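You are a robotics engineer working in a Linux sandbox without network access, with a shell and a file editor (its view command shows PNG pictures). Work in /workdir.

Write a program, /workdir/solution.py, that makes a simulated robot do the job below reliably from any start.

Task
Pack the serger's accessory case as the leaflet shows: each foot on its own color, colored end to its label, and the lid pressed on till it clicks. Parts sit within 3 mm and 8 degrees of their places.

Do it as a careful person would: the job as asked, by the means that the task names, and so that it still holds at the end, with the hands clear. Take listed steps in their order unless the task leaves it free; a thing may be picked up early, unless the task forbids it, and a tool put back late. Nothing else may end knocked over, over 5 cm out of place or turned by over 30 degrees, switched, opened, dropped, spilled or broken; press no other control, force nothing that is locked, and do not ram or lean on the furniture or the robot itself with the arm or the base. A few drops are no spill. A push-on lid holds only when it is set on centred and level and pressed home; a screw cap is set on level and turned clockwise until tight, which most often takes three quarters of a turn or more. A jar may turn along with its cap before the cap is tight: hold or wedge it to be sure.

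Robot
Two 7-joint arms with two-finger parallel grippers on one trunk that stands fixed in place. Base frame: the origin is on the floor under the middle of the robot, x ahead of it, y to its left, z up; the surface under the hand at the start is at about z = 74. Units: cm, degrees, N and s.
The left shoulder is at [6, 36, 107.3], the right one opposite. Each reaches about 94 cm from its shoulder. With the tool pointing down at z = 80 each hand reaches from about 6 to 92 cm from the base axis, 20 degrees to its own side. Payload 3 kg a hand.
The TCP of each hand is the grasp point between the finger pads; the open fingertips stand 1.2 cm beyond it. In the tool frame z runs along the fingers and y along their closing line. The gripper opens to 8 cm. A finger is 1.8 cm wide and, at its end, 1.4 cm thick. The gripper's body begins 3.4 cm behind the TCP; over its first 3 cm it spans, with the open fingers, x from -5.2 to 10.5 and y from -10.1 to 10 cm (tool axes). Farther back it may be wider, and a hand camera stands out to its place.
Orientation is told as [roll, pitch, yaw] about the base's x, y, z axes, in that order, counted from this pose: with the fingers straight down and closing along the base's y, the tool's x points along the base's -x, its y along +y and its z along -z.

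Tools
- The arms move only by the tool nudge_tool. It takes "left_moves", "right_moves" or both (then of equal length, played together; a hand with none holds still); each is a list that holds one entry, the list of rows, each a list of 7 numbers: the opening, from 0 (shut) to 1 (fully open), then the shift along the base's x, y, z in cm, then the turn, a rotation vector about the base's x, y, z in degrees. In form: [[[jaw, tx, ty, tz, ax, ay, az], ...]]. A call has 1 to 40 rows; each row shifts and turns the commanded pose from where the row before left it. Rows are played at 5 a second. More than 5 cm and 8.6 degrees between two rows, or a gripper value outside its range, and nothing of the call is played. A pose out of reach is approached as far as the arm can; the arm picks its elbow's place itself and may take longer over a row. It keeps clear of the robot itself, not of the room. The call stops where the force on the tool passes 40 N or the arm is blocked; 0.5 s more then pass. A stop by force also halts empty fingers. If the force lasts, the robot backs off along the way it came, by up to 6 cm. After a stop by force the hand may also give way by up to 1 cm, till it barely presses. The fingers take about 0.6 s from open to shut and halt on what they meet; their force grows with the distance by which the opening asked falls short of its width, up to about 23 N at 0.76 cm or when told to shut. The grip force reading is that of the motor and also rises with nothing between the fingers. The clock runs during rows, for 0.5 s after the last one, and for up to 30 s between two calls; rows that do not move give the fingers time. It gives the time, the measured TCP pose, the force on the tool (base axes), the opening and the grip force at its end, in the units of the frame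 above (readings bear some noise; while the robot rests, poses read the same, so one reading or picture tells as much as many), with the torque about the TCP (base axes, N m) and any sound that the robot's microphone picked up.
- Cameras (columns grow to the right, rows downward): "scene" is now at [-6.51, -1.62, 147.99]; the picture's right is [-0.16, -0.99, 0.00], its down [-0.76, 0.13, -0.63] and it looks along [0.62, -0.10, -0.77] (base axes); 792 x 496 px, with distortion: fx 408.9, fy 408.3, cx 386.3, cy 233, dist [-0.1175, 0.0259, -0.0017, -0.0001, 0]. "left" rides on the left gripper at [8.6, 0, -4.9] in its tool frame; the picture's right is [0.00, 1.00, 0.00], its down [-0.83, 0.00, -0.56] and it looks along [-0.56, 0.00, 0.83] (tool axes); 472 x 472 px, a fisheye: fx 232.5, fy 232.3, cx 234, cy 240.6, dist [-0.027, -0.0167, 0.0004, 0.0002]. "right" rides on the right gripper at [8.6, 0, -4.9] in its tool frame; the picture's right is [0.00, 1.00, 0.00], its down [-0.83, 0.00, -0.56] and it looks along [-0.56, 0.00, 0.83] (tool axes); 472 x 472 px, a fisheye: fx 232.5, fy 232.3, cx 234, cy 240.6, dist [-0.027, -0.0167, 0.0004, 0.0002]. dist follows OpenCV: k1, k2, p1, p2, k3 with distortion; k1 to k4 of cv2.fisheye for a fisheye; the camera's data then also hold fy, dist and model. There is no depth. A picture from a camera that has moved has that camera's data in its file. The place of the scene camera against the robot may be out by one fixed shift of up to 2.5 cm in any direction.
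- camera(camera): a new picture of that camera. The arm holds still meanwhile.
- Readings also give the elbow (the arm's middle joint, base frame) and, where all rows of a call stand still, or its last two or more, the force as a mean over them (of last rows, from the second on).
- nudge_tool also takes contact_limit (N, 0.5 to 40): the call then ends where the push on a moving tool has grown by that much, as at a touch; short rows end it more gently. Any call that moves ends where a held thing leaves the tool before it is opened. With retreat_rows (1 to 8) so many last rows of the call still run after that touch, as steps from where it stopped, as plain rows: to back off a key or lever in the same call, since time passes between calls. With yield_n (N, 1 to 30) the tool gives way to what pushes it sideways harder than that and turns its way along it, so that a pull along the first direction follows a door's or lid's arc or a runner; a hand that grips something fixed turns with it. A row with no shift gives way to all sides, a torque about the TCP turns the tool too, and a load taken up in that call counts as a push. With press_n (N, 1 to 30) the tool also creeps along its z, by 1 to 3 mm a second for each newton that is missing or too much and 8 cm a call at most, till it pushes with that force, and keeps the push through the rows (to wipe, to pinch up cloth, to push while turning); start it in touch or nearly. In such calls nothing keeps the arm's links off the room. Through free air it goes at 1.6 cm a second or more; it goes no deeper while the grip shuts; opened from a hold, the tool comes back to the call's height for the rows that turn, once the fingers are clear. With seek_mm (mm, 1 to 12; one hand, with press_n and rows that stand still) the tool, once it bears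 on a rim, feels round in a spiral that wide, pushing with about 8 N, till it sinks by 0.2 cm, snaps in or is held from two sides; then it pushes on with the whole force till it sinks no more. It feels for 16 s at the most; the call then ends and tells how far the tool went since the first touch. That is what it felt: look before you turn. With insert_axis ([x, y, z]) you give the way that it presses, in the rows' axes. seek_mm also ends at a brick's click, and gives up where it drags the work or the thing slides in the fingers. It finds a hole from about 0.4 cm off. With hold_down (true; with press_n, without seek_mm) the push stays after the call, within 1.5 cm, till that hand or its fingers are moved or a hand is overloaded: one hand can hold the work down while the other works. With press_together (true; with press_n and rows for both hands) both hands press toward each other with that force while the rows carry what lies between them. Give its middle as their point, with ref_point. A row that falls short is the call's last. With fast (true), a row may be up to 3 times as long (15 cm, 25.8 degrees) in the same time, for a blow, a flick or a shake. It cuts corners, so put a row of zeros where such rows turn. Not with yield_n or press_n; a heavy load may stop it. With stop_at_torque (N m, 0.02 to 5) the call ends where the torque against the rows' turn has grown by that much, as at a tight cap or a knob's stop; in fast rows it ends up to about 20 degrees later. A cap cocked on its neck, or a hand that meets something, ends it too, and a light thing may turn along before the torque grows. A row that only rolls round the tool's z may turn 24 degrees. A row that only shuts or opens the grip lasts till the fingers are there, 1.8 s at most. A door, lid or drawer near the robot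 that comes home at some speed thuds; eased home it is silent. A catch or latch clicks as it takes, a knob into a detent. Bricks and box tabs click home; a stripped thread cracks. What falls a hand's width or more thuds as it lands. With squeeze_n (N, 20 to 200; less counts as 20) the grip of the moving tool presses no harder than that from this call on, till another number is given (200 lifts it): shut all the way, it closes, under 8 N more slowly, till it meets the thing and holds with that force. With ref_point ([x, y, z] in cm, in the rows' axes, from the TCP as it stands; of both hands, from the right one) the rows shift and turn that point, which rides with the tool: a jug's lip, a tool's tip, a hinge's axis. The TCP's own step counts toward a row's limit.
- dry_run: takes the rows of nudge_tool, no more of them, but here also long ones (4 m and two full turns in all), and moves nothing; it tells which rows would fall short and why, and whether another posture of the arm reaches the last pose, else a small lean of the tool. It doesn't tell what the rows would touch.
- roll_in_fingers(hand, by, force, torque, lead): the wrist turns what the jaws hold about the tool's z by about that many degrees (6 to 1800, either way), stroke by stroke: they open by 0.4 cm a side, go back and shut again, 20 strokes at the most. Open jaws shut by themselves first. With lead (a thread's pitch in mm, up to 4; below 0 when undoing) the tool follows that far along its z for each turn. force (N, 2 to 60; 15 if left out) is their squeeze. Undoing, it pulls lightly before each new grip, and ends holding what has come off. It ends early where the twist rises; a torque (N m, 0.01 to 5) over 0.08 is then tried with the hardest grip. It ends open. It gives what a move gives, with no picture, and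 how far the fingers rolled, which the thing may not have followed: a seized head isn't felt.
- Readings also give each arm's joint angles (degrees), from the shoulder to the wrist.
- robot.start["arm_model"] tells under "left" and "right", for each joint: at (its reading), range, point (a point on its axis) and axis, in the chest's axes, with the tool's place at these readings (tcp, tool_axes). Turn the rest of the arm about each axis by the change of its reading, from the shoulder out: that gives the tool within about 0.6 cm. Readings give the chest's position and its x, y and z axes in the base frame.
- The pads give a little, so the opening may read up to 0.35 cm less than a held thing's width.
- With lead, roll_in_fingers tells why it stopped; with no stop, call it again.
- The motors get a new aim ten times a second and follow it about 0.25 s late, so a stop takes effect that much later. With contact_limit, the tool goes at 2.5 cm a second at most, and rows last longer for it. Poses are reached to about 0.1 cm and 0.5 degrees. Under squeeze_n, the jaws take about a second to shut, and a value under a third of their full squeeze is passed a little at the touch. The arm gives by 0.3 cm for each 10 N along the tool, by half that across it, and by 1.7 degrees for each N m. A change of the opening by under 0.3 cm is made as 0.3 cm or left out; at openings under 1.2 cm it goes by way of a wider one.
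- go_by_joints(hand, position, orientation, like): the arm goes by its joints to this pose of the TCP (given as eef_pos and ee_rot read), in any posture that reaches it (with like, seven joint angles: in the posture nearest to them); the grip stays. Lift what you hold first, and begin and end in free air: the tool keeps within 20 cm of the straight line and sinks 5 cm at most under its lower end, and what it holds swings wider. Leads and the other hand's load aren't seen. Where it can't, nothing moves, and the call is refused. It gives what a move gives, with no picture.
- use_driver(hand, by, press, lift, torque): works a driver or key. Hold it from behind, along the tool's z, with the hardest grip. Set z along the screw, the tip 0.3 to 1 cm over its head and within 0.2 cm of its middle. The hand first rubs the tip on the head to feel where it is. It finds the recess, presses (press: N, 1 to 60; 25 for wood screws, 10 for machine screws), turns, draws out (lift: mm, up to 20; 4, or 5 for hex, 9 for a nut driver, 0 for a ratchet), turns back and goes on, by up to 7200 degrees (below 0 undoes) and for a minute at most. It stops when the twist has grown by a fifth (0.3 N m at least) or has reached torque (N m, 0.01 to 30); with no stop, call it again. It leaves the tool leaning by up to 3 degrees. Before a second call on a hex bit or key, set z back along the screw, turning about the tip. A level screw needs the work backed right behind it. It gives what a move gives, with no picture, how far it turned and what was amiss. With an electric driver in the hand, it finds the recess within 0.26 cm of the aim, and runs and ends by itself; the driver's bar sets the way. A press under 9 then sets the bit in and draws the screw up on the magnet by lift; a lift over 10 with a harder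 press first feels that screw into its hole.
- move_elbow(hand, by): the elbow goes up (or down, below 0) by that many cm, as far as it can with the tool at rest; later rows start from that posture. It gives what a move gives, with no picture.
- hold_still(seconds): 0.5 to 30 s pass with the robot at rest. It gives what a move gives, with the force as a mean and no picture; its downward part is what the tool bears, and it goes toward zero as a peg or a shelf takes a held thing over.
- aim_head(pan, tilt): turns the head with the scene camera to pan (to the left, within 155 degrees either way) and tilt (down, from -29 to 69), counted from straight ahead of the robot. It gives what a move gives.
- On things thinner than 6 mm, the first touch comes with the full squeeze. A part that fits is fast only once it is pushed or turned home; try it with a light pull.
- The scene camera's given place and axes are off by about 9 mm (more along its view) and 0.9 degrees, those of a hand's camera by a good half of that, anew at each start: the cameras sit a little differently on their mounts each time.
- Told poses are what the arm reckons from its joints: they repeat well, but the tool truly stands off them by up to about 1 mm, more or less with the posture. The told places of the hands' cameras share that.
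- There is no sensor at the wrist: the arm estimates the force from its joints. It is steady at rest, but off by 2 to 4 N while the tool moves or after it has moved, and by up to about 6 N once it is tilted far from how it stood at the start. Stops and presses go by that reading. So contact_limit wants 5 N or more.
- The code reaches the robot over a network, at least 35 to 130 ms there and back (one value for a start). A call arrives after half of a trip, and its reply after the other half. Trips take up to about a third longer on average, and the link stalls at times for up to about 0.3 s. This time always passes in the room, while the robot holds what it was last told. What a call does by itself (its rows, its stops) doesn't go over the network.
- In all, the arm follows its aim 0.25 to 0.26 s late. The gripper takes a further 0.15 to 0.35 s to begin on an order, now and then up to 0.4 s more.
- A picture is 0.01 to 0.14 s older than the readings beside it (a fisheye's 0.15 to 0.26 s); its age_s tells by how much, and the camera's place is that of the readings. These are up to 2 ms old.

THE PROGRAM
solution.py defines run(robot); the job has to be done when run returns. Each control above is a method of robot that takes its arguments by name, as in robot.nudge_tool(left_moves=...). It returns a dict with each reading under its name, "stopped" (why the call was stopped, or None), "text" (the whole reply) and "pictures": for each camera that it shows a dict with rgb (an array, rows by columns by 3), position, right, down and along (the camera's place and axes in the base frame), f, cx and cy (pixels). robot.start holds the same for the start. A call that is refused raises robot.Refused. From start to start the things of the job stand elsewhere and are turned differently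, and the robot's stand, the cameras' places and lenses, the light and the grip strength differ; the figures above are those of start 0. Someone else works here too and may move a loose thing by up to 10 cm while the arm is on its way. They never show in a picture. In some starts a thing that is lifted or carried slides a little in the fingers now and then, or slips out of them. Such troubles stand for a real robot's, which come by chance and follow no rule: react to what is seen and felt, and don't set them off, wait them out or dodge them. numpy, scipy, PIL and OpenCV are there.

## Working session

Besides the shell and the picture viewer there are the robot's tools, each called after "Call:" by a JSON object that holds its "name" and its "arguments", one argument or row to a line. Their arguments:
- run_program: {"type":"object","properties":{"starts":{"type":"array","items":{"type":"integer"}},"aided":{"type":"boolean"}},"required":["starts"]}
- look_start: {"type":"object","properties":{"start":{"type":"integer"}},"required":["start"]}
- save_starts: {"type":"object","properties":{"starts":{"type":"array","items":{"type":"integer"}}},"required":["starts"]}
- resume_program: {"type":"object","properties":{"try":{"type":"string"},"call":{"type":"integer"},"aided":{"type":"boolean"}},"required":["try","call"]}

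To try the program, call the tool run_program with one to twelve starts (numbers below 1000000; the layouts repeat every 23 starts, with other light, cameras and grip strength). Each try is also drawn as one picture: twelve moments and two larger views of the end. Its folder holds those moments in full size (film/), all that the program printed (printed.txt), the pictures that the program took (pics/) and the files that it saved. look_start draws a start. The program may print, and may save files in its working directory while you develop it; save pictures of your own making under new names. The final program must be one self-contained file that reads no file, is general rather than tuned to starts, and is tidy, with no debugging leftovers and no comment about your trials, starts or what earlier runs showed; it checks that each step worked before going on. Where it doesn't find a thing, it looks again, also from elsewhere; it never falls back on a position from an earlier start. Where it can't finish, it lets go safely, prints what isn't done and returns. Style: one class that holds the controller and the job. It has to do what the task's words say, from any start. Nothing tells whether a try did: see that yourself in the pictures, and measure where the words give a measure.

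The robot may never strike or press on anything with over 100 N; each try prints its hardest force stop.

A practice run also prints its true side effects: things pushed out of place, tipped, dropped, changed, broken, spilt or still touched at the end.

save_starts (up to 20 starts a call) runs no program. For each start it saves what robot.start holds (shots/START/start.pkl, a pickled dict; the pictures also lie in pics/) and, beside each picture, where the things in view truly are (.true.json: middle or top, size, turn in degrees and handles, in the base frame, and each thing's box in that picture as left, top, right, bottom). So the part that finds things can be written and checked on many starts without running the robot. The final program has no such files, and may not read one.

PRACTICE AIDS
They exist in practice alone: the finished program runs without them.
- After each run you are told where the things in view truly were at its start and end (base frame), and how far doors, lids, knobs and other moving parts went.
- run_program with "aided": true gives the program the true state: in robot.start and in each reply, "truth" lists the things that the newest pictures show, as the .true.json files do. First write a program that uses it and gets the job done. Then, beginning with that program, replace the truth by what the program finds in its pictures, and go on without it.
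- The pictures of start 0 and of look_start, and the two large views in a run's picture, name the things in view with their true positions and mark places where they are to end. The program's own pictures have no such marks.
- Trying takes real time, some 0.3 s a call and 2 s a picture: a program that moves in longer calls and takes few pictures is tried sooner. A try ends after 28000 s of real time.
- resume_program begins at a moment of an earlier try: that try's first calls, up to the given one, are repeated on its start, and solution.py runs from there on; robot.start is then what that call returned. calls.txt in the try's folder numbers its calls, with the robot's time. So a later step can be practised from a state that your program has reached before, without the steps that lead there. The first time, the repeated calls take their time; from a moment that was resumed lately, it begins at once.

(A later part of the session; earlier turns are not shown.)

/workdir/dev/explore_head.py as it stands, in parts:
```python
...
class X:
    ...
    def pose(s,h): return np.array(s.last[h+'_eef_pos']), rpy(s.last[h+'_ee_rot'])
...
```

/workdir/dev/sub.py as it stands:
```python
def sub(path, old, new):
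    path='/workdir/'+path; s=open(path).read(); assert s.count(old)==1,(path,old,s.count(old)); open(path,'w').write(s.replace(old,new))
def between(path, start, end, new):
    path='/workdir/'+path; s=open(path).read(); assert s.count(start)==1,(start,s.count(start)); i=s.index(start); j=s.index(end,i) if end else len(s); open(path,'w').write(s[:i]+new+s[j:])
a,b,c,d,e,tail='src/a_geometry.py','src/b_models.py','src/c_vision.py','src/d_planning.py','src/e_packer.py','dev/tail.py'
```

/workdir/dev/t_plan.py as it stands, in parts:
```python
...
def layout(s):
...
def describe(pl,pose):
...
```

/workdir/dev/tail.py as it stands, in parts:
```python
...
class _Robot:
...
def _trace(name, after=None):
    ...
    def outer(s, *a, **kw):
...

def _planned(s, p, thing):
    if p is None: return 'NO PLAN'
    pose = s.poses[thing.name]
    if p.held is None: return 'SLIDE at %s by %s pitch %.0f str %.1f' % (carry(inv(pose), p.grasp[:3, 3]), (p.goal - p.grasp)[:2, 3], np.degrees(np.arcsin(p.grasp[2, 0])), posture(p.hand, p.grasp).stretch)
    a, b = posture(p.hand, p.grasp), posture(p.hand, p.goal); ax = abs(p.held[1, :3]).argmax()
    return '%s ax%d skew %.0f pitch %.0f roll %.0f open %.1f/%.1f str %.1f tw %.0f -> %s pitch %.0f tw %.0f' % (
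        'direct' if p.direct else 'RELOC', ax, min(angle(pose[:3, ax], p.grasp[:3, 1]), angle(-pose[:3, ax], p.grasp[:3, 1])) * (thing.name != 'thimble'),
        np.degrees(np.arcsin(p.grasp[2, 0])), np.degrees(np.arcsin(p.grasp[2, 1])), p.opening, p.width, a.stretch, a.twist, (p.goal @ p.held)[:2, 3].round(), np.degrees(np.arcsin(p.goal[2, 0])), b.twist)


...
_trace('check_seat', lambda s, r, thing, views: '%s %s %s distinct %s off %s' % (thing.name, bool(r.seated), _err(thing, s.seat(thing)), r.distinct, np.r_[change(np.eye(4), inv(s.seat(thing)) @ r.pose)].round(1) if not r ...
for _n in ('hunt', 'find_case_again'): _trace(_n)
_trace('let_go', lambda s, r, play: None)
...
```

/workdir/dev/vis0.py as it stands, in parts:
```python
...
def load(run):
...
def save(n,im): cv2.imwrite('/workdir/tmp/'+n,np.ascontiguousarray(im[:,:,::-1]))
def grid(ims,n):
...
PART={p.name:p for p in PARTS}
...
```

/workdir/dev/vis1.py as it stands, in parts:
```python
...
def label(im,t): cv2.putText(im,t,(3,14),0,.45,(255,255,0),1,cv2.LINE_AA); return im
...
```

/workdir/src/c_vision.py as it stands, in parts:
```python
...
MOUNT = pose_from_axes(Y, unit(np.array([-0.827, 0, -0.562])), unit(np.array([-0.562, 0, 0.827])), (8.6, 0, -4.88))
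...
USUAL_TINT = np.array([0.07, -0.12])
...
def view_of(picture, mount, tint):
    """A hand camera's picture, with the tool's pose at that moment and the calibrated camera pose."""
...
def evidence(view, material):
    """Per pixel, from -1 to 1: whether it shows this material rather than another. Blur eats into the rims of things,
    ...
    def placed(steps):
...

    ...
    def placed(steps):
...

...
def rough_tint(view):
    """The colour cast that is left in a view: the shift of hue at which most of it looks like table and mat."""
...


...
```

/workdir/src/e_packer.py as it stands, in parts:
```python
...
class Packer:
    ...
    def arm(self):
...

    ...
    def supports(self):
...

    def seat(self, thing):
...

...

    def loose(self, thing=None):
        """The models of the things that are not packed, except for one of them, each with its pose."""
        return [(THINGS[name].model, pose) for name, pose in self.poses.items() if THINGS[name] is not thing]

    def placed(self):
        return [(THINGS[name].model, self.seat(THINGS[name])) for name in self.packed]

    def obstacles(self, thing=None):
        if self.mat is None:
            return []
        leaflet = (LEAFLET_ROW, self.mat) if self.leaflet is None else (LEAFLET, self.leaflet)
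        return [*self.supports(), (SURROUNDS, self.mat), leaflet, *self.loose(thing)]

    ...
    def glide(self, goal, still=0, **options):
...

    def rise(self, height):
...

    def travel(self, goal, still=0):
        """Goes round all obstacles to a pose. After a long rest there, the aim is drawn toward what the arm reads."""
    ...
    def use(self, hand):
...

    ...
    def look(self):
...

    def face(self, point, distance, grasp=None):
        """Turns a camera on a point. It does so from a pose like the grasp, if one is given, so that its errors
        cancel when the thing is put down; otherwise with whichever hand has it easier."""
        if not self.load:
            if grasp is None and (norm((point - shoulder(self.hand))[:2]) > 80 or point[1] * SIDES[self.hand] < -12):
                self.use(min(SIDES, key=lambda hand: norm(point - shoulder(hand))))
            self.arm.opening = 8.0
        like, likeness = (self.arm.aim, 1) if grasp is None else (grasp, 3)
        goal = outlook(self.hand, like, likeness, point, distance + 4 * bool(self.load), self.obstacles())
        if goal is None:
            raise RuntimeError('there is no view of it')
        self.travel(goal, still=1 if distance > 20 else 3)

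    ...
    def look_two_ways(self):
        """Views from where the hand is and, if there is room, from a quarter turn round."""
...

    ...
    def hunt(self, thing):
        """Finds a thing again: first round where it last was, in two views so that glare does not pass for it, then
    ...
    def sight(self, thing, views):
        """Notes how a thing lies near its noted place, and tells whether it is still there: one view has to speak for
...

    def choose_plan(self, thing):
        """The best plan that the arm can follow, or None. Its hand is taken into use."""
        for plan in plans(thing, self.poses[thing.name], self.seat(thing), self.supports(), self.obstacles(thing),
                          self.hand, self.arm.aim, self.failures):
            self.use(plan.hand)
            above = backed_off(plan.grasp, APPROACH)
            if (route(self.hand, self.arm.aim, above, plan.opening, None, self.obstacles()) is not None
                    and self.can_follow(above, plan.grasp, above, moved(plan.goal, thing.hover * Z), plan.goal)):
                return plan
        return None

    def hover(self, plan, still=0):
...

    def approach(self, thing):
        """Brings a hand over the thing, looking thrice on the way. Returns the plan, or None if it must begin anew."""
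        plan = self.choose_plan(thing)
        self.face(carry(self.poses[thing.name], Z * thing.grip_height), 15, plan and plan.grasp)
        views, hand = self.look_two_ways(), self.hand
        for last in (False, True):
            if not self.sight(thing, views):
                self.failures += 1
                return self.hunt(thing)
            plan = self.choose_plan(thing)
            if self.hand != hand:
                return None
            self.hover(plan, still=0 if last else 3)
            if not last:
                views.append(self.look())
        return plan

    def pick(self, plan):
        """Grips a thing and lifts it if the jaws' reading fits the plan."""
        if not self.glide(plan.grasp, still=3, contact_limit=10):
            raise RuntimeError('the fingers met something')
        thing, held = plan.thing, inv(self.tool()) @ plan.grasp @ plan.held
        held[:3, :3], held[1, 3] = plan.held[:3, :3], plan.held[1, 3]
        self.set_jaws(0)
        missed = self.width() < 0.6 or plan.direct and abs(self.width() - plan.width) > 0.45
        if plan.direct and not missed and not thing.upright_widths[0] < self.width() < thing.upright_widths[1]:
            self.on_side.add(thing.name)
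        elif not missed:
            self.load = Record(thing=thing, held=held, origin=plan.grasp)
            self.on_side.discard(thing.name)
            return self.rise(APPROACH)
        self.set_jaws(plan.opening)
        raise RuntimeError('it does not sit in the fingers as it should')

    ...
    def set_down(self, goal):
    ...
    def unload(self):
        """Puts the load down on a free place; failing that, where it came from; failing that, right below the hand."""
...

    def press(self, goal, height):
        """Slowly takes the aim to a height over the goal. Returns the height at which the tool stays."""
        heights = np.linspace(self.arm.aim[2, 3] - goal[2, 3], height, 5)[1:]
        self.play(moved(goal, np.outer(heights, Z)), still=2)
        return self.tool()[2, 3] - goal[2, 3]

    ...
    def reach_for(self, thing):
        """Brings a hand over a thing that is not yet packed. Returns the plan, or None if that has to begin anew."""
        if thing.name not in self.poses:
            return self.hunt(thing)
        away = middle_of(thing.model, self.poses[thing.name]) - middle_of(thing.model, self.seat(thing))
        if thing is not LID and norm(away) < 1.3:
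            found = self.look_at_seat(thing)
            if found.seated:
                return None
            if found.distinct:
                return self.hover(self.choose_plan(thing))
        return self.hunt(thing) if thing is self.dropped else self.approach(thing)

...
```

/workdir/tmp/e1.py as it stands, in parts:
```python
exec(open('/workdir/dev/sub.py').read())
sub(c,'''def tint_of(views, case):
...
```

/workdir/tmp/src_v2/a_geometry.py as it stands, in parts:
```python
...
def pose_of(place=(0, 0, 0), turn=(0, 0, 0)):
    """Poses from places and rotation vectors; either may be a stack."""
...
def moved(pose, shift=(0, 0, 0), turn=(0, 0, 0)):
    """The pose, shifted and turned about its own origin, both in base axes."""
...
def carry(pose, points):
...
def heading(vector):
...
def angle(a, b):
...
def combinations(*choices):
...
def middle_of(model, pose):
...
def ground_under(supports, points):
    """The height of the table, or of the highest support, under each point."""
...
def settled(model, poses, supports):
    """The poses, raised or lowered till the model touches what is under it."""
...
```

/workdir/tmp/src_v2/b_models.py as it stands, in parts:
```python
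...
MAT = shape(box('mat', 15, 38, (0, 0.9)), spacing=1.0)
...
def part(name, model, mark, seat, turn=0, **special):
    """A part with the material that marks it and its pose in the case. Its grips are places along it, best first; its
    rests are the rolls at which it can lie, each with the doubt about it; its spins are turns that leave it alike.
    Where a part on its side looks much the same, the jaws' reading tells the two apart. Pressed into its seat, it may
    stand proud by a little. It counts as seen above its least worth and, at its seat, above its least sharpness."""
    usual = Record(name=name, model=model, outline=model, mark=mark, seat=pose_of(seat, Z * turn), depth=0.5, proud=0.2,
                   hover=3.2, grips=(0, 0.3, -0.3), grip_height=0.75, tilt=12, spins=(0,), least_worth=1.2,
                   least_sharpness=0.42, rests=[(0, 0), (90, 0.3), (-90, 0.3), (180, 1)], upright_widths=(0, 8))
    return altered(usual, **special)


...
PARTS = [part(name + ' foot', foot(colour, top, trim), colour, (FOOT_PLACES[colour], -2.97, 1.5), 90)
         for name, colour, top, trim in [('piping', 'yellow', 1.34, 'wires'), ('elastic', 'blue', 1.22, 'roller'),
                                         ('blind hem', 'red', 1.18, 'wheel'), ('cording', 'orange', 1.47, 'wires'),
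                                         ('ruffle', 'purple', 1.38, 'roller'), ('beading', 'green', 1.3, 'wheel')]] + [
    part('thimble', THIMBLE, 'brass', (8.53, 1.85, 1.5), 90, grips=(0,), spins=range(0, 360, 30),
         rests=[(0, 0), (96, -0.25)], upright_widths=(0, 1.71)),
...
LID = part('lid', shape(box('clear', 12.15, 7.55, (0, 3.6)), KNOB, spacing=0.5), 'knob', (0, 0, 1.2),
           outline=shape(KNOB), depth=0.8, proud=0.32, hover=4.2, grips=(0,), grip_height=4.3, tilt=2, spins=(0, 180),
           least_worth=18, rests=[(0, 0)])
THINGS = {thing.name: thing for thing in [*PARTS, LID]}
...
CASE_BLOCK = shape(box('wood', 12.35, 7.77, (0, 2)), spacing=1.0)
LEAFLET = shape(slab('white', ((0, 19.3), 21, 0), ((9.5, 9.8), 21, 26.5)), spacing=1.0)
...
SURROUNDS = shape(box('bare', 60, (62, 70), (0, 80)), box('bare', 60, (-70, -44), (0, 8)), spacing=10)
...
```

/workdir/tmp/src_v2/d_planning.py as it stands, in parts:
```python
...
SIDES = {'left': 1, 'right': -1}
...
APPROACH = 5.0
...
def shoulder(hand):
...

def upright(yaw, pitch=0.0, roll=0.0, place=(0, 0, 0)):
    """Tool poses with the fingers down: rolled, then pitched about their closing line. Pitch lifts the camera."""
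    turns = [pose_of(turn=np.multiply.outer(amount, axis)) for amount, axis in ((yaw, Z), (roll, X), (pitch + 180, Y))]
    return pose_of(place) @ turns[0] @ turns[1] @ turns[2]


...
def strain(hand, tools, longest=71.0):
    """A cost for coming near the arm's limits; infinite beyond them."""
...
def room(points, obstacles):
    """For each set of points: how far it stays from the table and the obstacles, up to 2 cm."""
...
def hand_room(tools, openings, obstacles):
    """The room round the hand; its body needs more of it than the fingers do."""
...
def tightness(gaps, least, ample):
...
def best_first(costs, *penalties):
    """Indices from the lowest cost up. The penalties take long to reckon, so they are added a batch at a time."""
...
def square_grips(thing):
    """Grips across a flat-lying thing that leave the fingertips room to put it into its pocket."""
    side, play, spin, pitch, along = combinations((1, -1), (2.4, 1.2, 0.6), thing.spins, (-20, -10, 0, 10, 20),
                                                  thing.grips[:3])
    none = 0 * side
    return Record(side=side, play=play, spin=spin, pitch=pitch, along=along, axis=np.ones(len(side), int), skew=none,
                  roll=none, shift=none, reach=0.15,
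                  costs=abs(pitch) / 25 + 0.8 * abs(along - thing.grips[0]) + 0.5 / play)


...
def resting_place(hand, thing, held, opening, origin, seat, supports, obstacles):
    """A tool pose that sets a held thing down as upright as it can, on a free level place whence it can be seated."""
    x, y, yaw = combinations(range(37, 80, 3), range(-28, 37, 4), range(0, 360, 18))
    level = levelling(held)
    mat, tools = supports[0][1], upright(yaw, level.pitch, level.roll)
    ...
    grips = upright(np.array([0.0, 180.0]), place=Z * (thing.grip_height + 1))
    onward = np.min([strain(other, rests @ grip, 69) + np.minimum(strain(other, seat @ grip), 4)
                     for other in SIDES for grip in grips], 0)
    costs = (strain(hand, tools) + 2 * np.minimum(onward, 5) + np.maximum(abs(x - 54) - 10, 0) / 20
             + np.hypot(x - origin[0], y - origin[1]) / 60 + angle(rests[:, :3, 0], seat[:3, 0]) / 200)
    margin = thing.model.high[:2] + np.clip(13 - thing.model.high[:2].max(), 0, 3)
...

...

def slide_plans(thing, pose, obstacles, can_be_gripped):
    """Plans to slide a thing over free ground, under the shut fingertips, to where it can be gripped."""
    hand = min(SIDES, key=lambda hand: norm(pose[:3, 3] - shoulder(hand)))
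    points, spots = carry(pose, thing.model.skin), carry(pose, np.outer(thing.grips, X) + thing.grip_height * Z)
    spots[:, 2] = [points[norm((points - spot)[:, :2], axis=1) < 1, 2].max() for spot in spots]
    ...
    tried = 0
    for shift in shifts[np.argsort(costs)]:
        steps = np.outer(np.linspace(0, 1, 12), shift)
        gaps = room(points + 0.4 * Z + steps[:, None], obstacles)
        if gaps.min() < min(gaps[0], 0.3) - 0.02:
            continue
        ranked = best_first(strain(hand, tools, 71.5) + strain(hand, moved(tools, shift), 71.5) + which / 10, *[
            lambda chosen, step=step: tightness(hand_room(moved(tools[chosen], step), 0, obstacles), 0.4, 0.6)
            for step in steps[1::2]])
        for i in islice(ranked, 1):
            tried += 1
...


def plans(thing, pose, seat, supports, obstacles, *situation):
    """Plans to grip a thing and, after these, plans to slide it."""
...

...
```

Call:
{"name": "save_starts", "arguments": {
  "starts": [2100,2101,2102,2103,2104,2105,2106,2107,2108,2109,2110,2111,2112,2113,2114,2115,2116,2117,2118,2119]
}}

```text
shots/2100: start.pkl, pics/000_scene.true.json, pics/000_right.true.json, pics/000_left.true.json
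shots/2101: start.pkl, pics/000_scene.true.json, pics/000_right.true.json, pics/000_left.true.json
shots/2102: start.pkl, pics/000_scene.true.json, pics/000_right.true.json, pics/000_left.true.json
shots/2103: start.pkl, pics/000_scene.true.json, pics/000_right.true.json, pics/000_left.true.json
shots/2104: start.pkl, pics/000_scene.true.json, pics/000_right.true.json, pics/000_left.true.json
shots/2105: start.pkl, pics/000_scene.true.json, pics/000_right.true.json, pics/000_left.true.json
shots/2106: start.pkl, pics/000_scene.true.json, pics/000_right.true.json, pics/000_left.true.json
shots/2107: start.pkl, pics/000_scene.true.json, pics/000_right.true.json, pics/000_left.true.json
shots/2108: start.pkl, pics/000_scene.true.json, pics/000_right.true.json, pics/000_left.true.json
shots/2109: start.pkl, pics/000_scene.true.json, pics/000_right.true.json, pics/000_left.true.json
shots/2110: start.pkl, pics/000_scene.true.json, pics/000_right.true.json, pics/000_left.true.json
shots/2111: start.pkl, pics/000_scene.true.json, pics/000_right.true.json, pics/000_left.true.json
shots/2112: start.pkl, pics/000_scene.true.json, pics/000_right.true.json, pics/000_left.true.json
shots/2113: start.pkl, pics/000_scene.true.json, pics/000_right.true.json, pics/000_left.true.json
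shots/2114: start.pkl, pics/000_scene.true.json, pics/000_right.true.json, pics/000_left.true.json
shots/2115: start.pkl, pics/000_scene.true.json, pics/000_right.true.json, pics/000_left.true.json
shots/2116: start.pkl, pics/000_scene.true.json, pics/000_right.true.json, pics/000_left.true.json
shots/2117: start.pkl, pics/000_scene.true.json, pics/000_right.true.json, pics/000_left.true.json
shots/2118: start.pkl, pics/000_scene.true.json, pics/000_right.true.json, pics/000_left.true.json
shots/2119: start.pkl, pics/000_scene.true.json, pics/000_right.true.json, pics/000_left.true.json
```

```bash
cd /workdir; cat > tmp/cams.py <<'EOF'
exec(open('/workdir/dev/vis1.py').read())
import os
src=[(int(s),f'shots/{s}/pics') for s in os.listdir('shots') if int(s)>=2000]
seen={s for s,_ in src}
for r in sorted(os.listdir('runs')):
    if r[:3] in ('018','019','021','023','030','034','035','049','050','051'):
        s=int(r.split('start')[1])
        if s not in seen: seen.add(s); src.append((s,f'runs/{r}/pics'))
R=[]
for s,d in sorted(src):
    for h in SIDES:
        if not os.path.exists(f'{d}/000_{h}.json'): continue
        p=json.load(open(f'{d}/000_{h}.json')); p['rgb']=cv2.imread(f'{d}/000_{h}.png')[:,:,::-1].copy()
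        v=view_of(p,MOUNT,USUAL_TINT); t=USUAL_TINT+rough_tint(v); v=view_of(p,MOUNT,t)
        tab=(evidence(v,'table')>.3)&(v.usable>0); mat=(evidence(v,'mat')>.3)&(v.usable>0)
        tab=cv2.erode(tab.astype(np.uint8),np.ones((5,5)))>0; mat=cv2.erode(mat.astype(np.uint8),np.ones((7,7)))>0
        g=p['rgb'].astype(np.float32); hp=g-cv2.GaussianBlur(g,(0,0),1.5)
        G=g.mean(-1); g1=norm(np.dstack(np.gradient(cv2.GaussianBlur(G,(0,0),.6))),axis=-1); g2=norm(np.dstack(np.gradient(cv2.GaussianBlur(G,(0,0),2))),axis=-1)
        u=cv2.erode(v.usable,np.ones((9,9)))>0
        sharp=np.percentile(g1[u],99)/np.percentile(g2[u],99)
        dc=np.median(v.colour[tab],0)-np.median(v.colour[mat],0) if mat.sum()>200 else np.full(3,np.nan)
        R.append((s,h=='left',*t,np.median(g[tab].max(-1)),np.median(g[mat].max(-1)) if mat.sum()>200 else np.nan,(g[u].max(-1)>=253).mean(),hp[mat].std()/np.median(g[mat]) if mat.sum()>200 else np.nan,sharp,*dc))
R=np.array(R); np.save('tmp/cams.npy',R)
for k,n in enumerate(['tint r','tint b','table','mat','clipped','noise','sharp','dr','db','dl'],2):
    ok=R[np.isfinite(R[:,k])]; o=ok[np.argsort(ok[:,k])]; f=lambda r:'%d%s %.3g'%(r[0],'rl'[int(r[1])],r[k])
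    print(n,'median %.3g'%np.median(ok[:,k]),'| low',', '.join(map(f,o[:6])),'| high',', '.join(map(f,o[::-1][:6])))
EOF
OMP_NUM_THREADS=1 timeout 560 python3 tmp/cams.py
```

```text
tint r median 0.045 | low 81r -0.08, 20l -0.03, 2060r -0.03, 52l -0.03, 2006r -0.03, 2058r -0.03 | high 1033r 0.37, 96l 0.17, 12l 0.145, 2093r 0.145, 2057l 0.12, 2062r 0.12
tint b median -0.12 | low 1033r -0.37, 2093r -0.245, 96l -0.22, 2095l -0.22, 2062l -0.22, 68l -0.195 | high 47l -0.045, 2071l -0.045, 2051l -0.045, 2109r -0.045, 1029l -0.045, 2089r -0.07
table median 135 | low 1003l 82, 1033l 89, 2026l 92, 104l 98, 1018l 101, 86l 102 | high 2077r 223, 2056r 210, 53r 200, 54r 199, 1033r 190, 2008r 189
mat median 74 | low 1003l 51, 1033l 51, 2071r 53, 2023l 54, 1018r 54, 17r 54 | high 50l 116, 2077r 114, 53r 111, 54r 111, 58r 109, 2117l 109
clipped median 0 | low 2023l 0, 2029r 0, 2028l 0, 2027r 0, 2027l 0, 2026l 0 | high 2117l 0.0769, 2077r 0.0265, 50l 0.0123, 2056r 0.00973, 54r 0.00927, 53r 0.00356
noise median 0.0203 | low 2032l 0.00941, 2030l 0.00952, 1002l 0.0103, 1034r 0.0105, 2050l 0.0109, 2011l 0.011 | high 1003l 0.0482, 1026r 0.0441, 2104r 0.0425, 1005l 0.0416, 1015r 0.0411, 2052l 0.0408
sharp median 2.16 | low 2070r 1.73, 2059l 1.74, 2083r 1.75, 96r 1.76, 2042l 1.76, 1020r 1.77 | high 46l 2.57, 1022l 2.56, 61l 2.54, 1004l 2.53, 119l 2.53, 2110l 2.53
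dr median 0.461 | low 2117l 0.419, 2076r 0.421, 2053r 0.431, 1033r 0.431, 2007r 0.431, 53r 0.433 | high 1003l 0.498, 2026l 0.497, 2051l 0.49, 81r 0.489, 2035r 0.484, 1020r 0.483
db median -0.165 | low 2007r -0.193, 2099r -0.19, 2075l -0.188, 2020r -0.187, 2053r -0.186, 6l -0.185 | high 54r -0.136, 1033r -0.142, 2098r -0.143, 1025r -0.144, 2049r -0.145, 1021r -0.146
dl median 0.543 | low 2082l 0.22, 96l 0.279, 46l 0.285, 2072l 0.288, 2118l 0.309, 2057l 0.312 | high 2116r 0.911, 2002r 0.78, 2062r 0.756, 90r 0.752, 2041r 0.749, 2098r 0.738
```

```bash
cd /workdir; cat > tmp/vx.py <<'EOF'
exec(open('/workdir/dev/vis1.py').read())
ims=[]
for s,h in [(2117,'left'),(2077,'right'),(2056,'right'),(2093,'right'),(2070,'right'),(2059,'left'),(2026,'left'),(2104,'right')]:
    im=cv2.imread(f'shots/{s}/pics/000_{h}.png')[:,:,::-1].copy(); ims.append(label(cv2.resize(im,(340,340),interpolation=cv2.INTER_AREA),f'{s} {h} L{s%23}'))
save('ov.png',grid(ims,4))
EOF
python3 tmp/vx.py
```

```text
(no output)
```

View /workdir/tmp/ov.png

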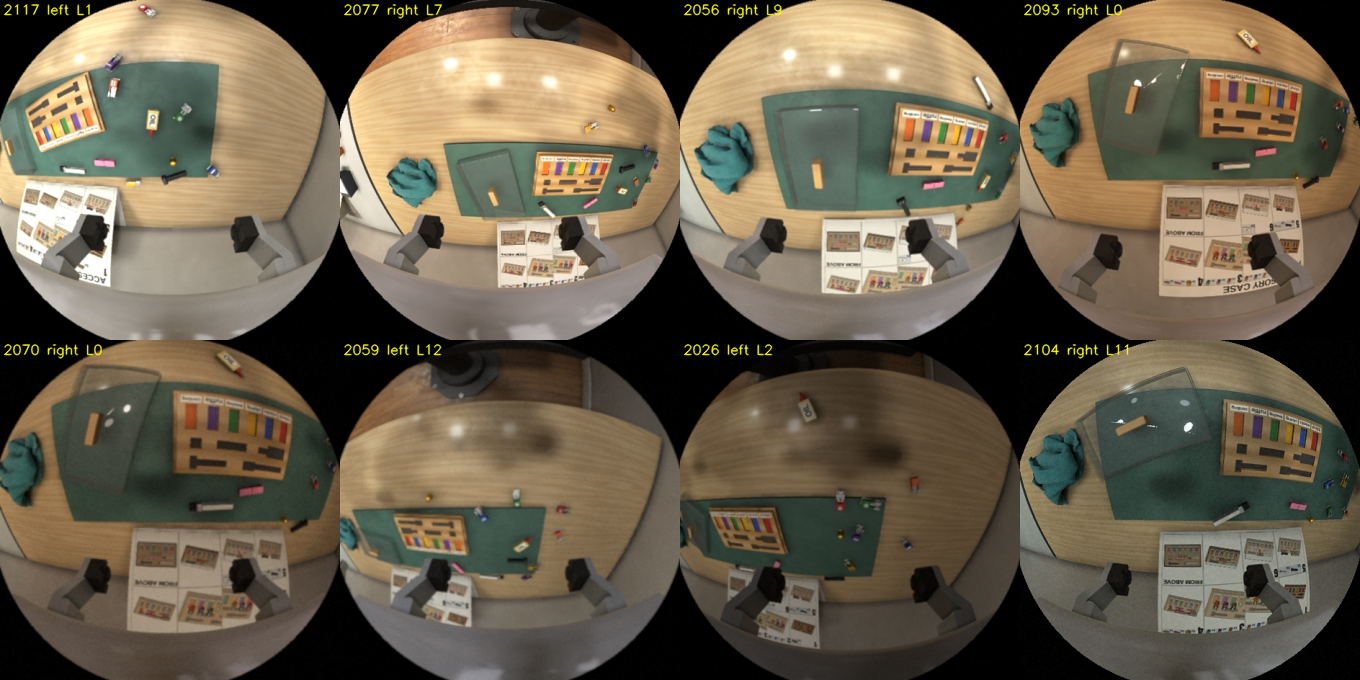

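```bash
cd /workdir; cat > tmp/e2.py <<'EOF'
exec(open('/workdir/dev/sub.py').read())
sub(b,'''                   least_sharpness=0.42, rests=[(0, 0), (90, 0.3), (-90, 0.3), (180, 1)], upright_widths=(0, 8))
''','''                   least_sharpness=0.42, rests=[(0, 0), (90, 0.3), (-90, 0.3), (180, 1)], upright_widths=(0, 8),
                   pitches=(-20, -10, 0, 10, 20))
''')
sub(b,'''hover=4.2, grips=(0,), grip_height=4.3, tilt=2, spins=(0, 180),
           least_worth=18, rests=[(0, 0)])''','''hover=4.2, grips=(0, 1.5), grip_height=4.3, tilt=2,
           spins=(0, 180), least_worth=18, rests=[(0, 0)], pitches=(-20, -10, 0, 10, 20, 45))''')
sub(d,'''    side, play, spin, pitch, along = combinations((1, -1), (2.4, 1.2, 0.6), thing.spins, (-20, -10, 0, 10, 20),
                                                  thing.grips[:3])
''','''    side, play, spin, pitch, along = combinations((1, -1), (2.4, 1.2, 0.6), thing.spins, thing.pitches, thing.grips[:3])
''')
sub(d,'''def upright(yaw, pitch''','''def nearer_hand(point):
    return min(SIDES, key=lambda hand: norm(point - shoulder(hand)))


def upright(yaw, pitch''')
sub(d,'''    onward = np.min([strain(other, rests @ grip, 69) + np.minimum(strain(other, seat @ grip), 4)
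                     for other in SIDES for grip in grips], 0)
''','''    onward = np.min([strain(other, rests @ grip, 69)
                     + np.minimum(strain(other, seat @ grip), 3 if other == nearer_hand(seat[:3, 3]) else 4)
                     for other in SIDES for grip in grips], 0)
''')
sub(d,'''def slide_plans(thing, pose, obstacles, can_be_gripped):
    """Plans to slide a thing over free ground, under the shut fingertips, to where it can be gripped."""
    hand = min(SIDES, key=lambda hand: norm(pose[:3, 3] - shoulder(hand)))
''','''def can_slide(thing, pose, shift, obstacles):
    """Whether the ground is free for a thing to be shifted along it."""
    gaps = room(carry(moved(pose, np.outer(np.linspace(0, 1, 12), shift) + 0.4 * Z), thing.model.skin), obstacles)
    return gaps.min() > min(gaps[0], 0.3) - 0.02


def slide_plans(thing, pose, obstacles, can_be_gripped):
    """Plans to slide a thing over free ground, under the shut fingertips, to where it can be gripped."""
    hand = nearer_hand(pose[:3, 3])
''')
sub(d,'''        steps = np.outer(np.linspace(0, 1, 12), shift)
        gaps = room(points + 0.4 * Z + steps[:, None], obstacles)
        if gaps.min() < min(gaps[0], 0.3) - 0.02:
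            continue
''','''        if not can_slide(thing, pose, shift, obstacles):
            continue
''')
sub(d,'''            for step in steps[1::2]])
''','''            for step in np.outer(np.linspace(0.1, 1, 6), shift)])
''')
sub(d,'''def plans(thing, pose, seat''','''def rake_stroke(thing, pose, supports, obstacles):
    """A stroke that draws a far thing nearer with the lid: the lid's pose, dipped so that its far rim is down behind
    the thing, and its shift from there. None if the thing is not far or there is no room."""
    middle, hand = middle_of(thing.model, pose), nearer_hand(pose[:3, 3])
    way, aside, dip, length = combinations(range(-45, 46, 5), range(-4, 5), (4, 8, 12), (5, 7, 9, 12, 15))
    turned = pose_of((*middle[:2], ground_under(supports, middle[None])[0] + 0.45),
                     np.outer(heading(middle - shoulder(hand)) + way, Z))
    behind = np.outer(aside, Y) + X * (norm(thing.model.high[:2]) + 1.2)
    lids = turned @ pose_of(behind, np.outer(dip, Y)) @ pose_of(-X * LID.model.high[0])
    tools, shifts = lids @ upright(0.0, 45, place=(-2.2, 0, 5.6)), -length[:, None] * turned[:, :3, 0]
    costs = (strain(hand, tools, 70) + np.maximum(norm(middle + shifts - shoulder(hand), axis=1), 87)
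             + abs(aside) / 4 + length / 10)

    def roomy(chosen):
        steps = [pose_of(share * shifts[chosen]) for share in np.linspace(0, 1, 8)]
        gaps = [np.minimum(room(carry(step @ lids[chosen], LID.model.edges), obstacles),
                           hand_room(step @ tools[chosen], 2, obstacles)) for step in steps]
        return tightness(np.min(gaps, 0), 0.3, 0.45)

    return next((Record(lid=lids[i], shift=shifts[i]) for i in best_first(costs, roomy)
                 if norm(middle - shoulder(hand)) > 91 and can_slide(thing, pose, shifts[i], obstacles)), None)


def plans(thing, pose, seat''')
sub(e,'''                self.use(min(SIDES, key=lambda hand: norm(point - shoulder(hand))))''','''                self.use(nearer_hand(point))''')
between(e,'    def choose_plan(self, thing):','            self.use(plan.hand)','''    def choose_plan(self, thing, target):
        """The best plan that the arm can follow to get a thing to a target pose, or None. Its hand is taken into use."""
        for plan in plans(thing, self.poses[thing.name], target, self.supports(), self.obstacles(thing),
                          self.hand, self.arm.aim, self.failures):
''')
between(e,'    def approach(self, thing):','    def pick(self','''    def approach(self, thing, target):
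        """Brings a hand over the thing, looking thrice on the way. Returns the plan, or None if it must begin anew."""
        plan = self.choose_plan(thing, target)
        self.face(carry(self.poses[thing.name], Z * thing.grip_height), 15, plan and plan.grasp)
        views, hand = self.look_two_ways(), self.hand
        for last in (False, True):
            if not self.sight(thing, views):
                self.failures += 1
                return self.hunt(thing)
            plan = self.choose_plan(thing, target)
            if plan is None and thing is not LID:
                return self.rake(thing)
            if self.hand != hand:
                return None
            self.hover(plan, still=0 if last else 3)
            if not last:
                views.append(self.look())
        return plan

''')
sub(e,'''    def press(self, goal, height):
''','''    def rake(self, thing):
        """One go at drawing a part that is beyond reach nearer with the lid, or at handing the lid over for that."""
        stroke = rake_stroke(thing, self.poses[thing.name], self.supports(), self.obstacles(thing, LID))
        if stroke is None:
            raise RuntimeError('there is no way to grip it')
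        plan = self.approach(LID, stroke.lid) if LID.name in self.poses else self.hunt(LID)
        if plan is None or plan.held is None:
            return
        self.pick(plan)
        if not plan.direct:
            return self.set_down(plan.goal)
        self.travel(moved(plan.goal, LID.hover * Z))
        if not self.glide(plan.goal, contact_limit=8):
            raise RuntimeError('the lid met something')
        self.glide(moved(plan.goal, stroke.shift), contact_limit=10)
        self.poses[thing.name] = moved(self.poses[thing.name], 0.8 * (self.arm.aim - plan.goal)[:3, 3] * (1, 1, 0))
        self.rise(APPROACH)
        self.unload()

    def press(self, goal, height):
''')
sub(e,'''                return self.hover(self.choose_plan(thing))
        return self.hunt(thing) if thing is self.dropped else self.approach(thing)''','''                return self.hover(self.choose_plan(thing, self.seat(thing)))
        return self.hunt(thing) if thing is self.dropped else self.approach(thing, self.seat(thing))''')
between(e,'    def loose(self, thing=None):','    def placed(self','''    def loose(self, *excepted):
        """The models of the things that are not packed, but for the excepted ones, each with its pose."""
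        return [(THINGS[name].model, pose) for name, pose in self.poses.items()
                if all(THINGS[name] is not thing for thing in excepted)]

''')
sub(e,'    def obstacles(self, thing=None):','    def obstacles(self, *excepted):')
sub(e,'leaflet, *self.loose(thing)]','leaflet, *self.loose(*excepted)]')
sub(tail,'def _planned(s, p, thing):','def _planned(s, p, thing, target):')
sub(tail,"for _n in ('hunt', 'find_case_again'): _trace(_n)","for _n in ('hunt', 'find_case_again', 'rake'): _trace(_n)")
EOF
python3 tmp/e2.py
cat > tmp/rk.py <<'EOF'
__name__='x'
exec(open('/workdir/dev/t_plan.py').read())
for s,name,xy in [(18,'blind hem foot',(97.8,26.4)),(12,'ruffle foot',(101,30.9)),(17,'piping foot',(101,33)),(4,'beading foot',(100,27)),(9,'cording foot',(98,20)),(15,'ruffle foot',(97,40))]:
  for alone in (False,True):
    mat,case,leaf,poses=layout(s); p=PART[name]; poses[name][:2,3]=xy; sup=[(MAT,mat),(CASE_BLOCK,case)]
    obs=[(MAT,mat),(CASE_BLOCK,case),(SURROUNDS,mat),(LEAFLET,leaf)]+[(q.model,poses[q.name]) for q in PARTS if q is not p and not alone]
    t=time.time(); st=rake_stroke(p,poses[name],sup,obs); dt=time.time()-t
    if st is None: print(s,name,alone,'NO STROKE %.1fs'%dt); continue
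    end=poses[name][:3,3]+st.shift*.8
    print(s,name,alone,'lid',st.lid[:3,3],'yaw %.0f dip %.0f'%(heading(st.lid[:3,0]),angle(st.lid[:3,2],Z)),'shift',st.shift,'end',end,'%.1f'%norm(end+Z*.7-shoulder('left')),'%.1fs'%dt)
    hand='left'; pose=poses['lid']; obs2=obs+[(p.model,poses[name])]
    for k in range(3):
        pl=next(plans(LID,pose,st.lid,sup,obs2,hand,upright(0.),0),None)
        if pl is None: print('    no lid plan'); break
        print('    ',describe(pl,pose)); hand=pl.hand
        if pl.direct: print('     tool in lid',(inv(st.lid)@pl.goal)[:3,3]); break
        P=pl.goal@pl.held; pose=settled(LID.model,pose_of(P[:3,3],Z*heading(P[:3,0]))[None],sup)[0]
EOF
OMP_NUM_THREADS=1 timeout 570 python3 tmp/rk.py
```

```text
18 blind hem foot False NO STROKE 0.0s
18 blind hem foot True NO STROKE 0.0s
12 ruffle foot False NO STROKE 0.0s
12 ruffle foot True NO STROKE 0.0s
17 piping foot False NO STROKE 0.0s
17 piping foot True NO STROKE 0.0s
4 beading foot False NO STROKE 0.0s
4 beading foot True NO STROKE 0.0s
9 cording foot False NO STROKE 0.0s
9 cording foot True NO STROKE 0.0s
15 ruffle foot False NO STROKE 0.0s
15 ruffle foot True NO STROKE 0.0s
```

```bash
cd /workdir; sed -i 's/lids @ upright(0.0, 45, place=/lids @ upright(180.0, 45, place=/' src/d_planning.py; OMP_NUM_THREADS=1 timeout 570 python3 tmp/rk.py
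```

```text
18 blind hem foot False NO STROKE 5.8s
18 blind hem foot True lid [89.522 29.541 76.976] yaw -1 dip 12 shift [-8.999  0.152 -0.   ] end [90.601 26.522 74.   ] 91.2 2.3s
     r RELOC ax1 skew 0 pitch -0 roll -0 open 4.1/1.5 at -0.0 tipz 3.80 str 52.7 tw -23 -> [46.  -4.  74.1] pitch -0 str 43.0 tw -6 tilt 0
     l direct ax1 skew 0 pitch 45 roll 0 open 3.9/1.5 at -0.2 tipz 4.15 str 61.3 tw 9 -> [89.5 29.5 77. ] pitch 33 str 67.2 tw -131 tilt 12
     tool in lid [-0.226  0.     5.649]
12 ruffle foot False lid [93.223 28.462 76.976] yaw 17 dip 12 shift [-6.697 -2.038 -0.   ] end [95.643 29.27  74.496] 95.5 2.5s
     r RELOC ax1 skew 0 pitch -0 roll -0 open 4.1/1.5 at -0.0 tipz 3.80 str 65.4 tw -30 -> [ 49.  -12.   74.1] pitch -0 str 41.1 tw -16 tilt 0
     r RELOC ax1 skew 0 pitch 6 roll 0 open 3.9/1.5 at 0.0 tipz 3.80 str 42.1 tw -14 -> [ 49.  -12.   74.1] pitch 6 str 42.1 tw -14 tilt 0
     r RELOC ax1 skew 0 pitch 6 roll 0 open 3.9/1.5 at 0.0 tipz 3.80 str 42.1 tw -14 -> [ 49.  -12.   74.1] pitch 6 str 42.1 tw -14 tilt 0
12 ruffle foot True lid [92.058 32.288 76.976] yaw 17 dip 12 shift [-8.61 -2.62 -0.  ] end [94.112 28.804 74.496] 94.1 2.0s
     r RELOC ax1 skew 0 pitch -0 roll -0 open 4.1/1.5 at -0.0 tipz 3.80 str 65.4 tw -30 -> [49.   0.  74.1] pitch -0 str 47.8 tw -5 tilt 0
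     l direct ax1 skew 0 pitch 45 roll 0 open 3.9/1.5 at -0.2 tipz 4.15 str 59.9 tw 5 -> [92.1 32.3 77. ] pitch 33 str 69.9 tw -113 tilt 12
     tool in lid [-0.226  0.     5.649]
17 piping foot False lid [92.674 33.263 76.976] yaw -2 dip 12 shift [-11.994   0.379  -0.   ] end [91.405 33.303 74.   ] 91.5 1.0s
     r RELOC ax1 skew 0 pitch -4 roll -0 open 3.9/1.5 at 0.0 tipz 3.80 str 54.1 tw 51 -> [46.  -4.  74.1] pitch -4 str 42.2 tw -8 tilt 0
     l direct ax1 skew 180 pitch 45 roll 0 open 3.9/1.5 at 0.2 tipz 4.15 str 61.3 tw 9 -> [92.7 33.3 77. ] pitch 33 str 70.1 tw -135 tilt 12
     tool in lid [-0.226  0.     5.649]
17 piping foot True lid [92.674 33.263 76.976] yaw -2 dip 12 shift [-11.994   0.379  -0.   ] end [91.405 33.303 74.   ] 91.5 0.9s
     r RELOC ax1 skew 0 pitch -4 roll -0 open 3.9/1.5 at 0.0 tipz 3.80 str 54.1 tw 51 -> [46.  -4.  74.1] pitch -4 str 42.2 tw -8 tilt 0
     l direct ax1 skew 180 pitch 45 roll 0 open 3.9/1.5 at 0.2 tipz 4.15 str 61.3 tw 9 -> [92.7 33.3 77. ] pitch 33 str 70.1 tw -135 tilt 12
     tool in lid [-0.226  0.     5.649]
4 beading foot False lid [91.911 26.316 76.976] yaw 5 dip 12 shift [-6.978 -0.553 -0.   ] end [94.417 26.558 74.58 ] 94.5 2.4s
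     r RELOC ax1 skew 0 pitch -0 roll -0 open 4.1/1.5 at -0.0 tipz 3.80 str 61.5 tw 18 -> [49.   0.  74.1] pitch -0 str 47.8 tw -5 tilt 0
     l direct ax1 skew 0 pitch 45 roll 0 open 3.9/1.5 at -0.2 tipz 4.15 str 59.9 tw 5 -> [91.9 26.3 77. ] pitch 33 str 69.9 tw -123 tilt 12
     tool in lid [-0.226  0.     5.649]
4 beading foot True lid [91.911 26.316 76.976] yaw 5 dip 12 shift [-6.978 -0.553 -0.   ] end [94.417 26.558 74.58 ] 94.5 1.9s
     r RELOC ax1 skew 0 pitch -0 roll -0 open 4.1/1.5 at -0.0 tipz 3.80 str 61.5 tw 18 -> [49.   0.  74.1] pitch -0 str 47.8 tw -5 tilt 0
     l direct ax1 skew 0 pitch 45 roll 0 open 3.9/1.5 at -0.2 tipz 4.15 str 59.9 tw 5 -> [91.9 26.3 77. ] pitch 33 str 69.9 tw -123 tilt 12
     tool in lid [-0.226  0.     5.649]
9 cording foot False lid [89.615 19.71  76.976] yaw -5 dip 12 shift [-11.957   1.018  -0.   ] end [88.435 20.814 74.   ] 89.9 0.5s
     r RELOC ax1 skew 0 pitch -0 roll -0 open 4.1/1.5 at -0.0 tipz 3.80 str 52.0 tw 50 -> [ 40.  -12.   74.1] pitch -0 str 33.6 tw -10 tilt 0
     r RELOC ax1 skew 0 pitch 11 roll 0 open 4.0/1.5 at 0.0 tipz 3.80 str 35.9 tw -5 -> [ 40.  -12.   74.1] pitch 11 str 36.0 tw -5 tilt 0
     r RELOC ax1 skew 0 pitch 11 roll 0 open 4.0/1.5 at 0.0 tipz 3.80 str 35.9 tw -5 -> [ 40.  -12.   74.1] pitch 11 str 36.0 tw -5 tilt 0
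9 cording foot True lid [89.7   20.707 76.976] yaw -5 dip 12 shift [-11.957   1.018  -0.   ] end [88.435 20.814 74.   ] 89.9 0.4s
     r RELOC ax1 skew 0 pitch -0 roll -0 open 4.1/1.5 at -0.0 tipz 3.80 str 52.0 tw 50 -> [40.  -8.  74.1] pitch -0 str 36.0 tw -6 tilt 0
     l direct ax1 skew 0 pitch 45 roll 0 open 3.9/1.5 at 1.3 tipz 4.15 str 60.3 tw 14 -> [89.7 20.7 77. ] pitch 33 str 70.0 tw -129 tilt 12
     tool in lid [1.274 0.    5.649]
15 ruffle foot False lid [89.612 36.152 76.976] yaw 28 dip 12 shift [-10.642  -5.544  -0.   ] end [88.486 35.565 74.   ] 88.7 0.5s
     l direct ax1 skew 0 pitch 45 roll 0 open 3.9/1.5 at -0.2 tipz 4.15 str 66.0 tw -85 -> [89.6 36.2 77. ] pitch 33 str 67.8 tw -104 tilt 12
     tool in lid [-0.226  0.     5.649]
15 ruffle foot True lid [89.612 36.152 76.976] yaw 28 dip 12 shift [-10.642  -5.544  -0.   ] end [88.486 35.565 74.   ] 88.7 0.4s
     l direct ax1 skew 0 pitch 45 roll 0 open 3.9/1.5 at -0.2 tipz 4.15 str 66.0 tw -85 -> [89.6 36.2 77. ] pitch 33 str 67.8 tw -104 tilt 12
     tool in lid [-0.226  0.     5.649]
```

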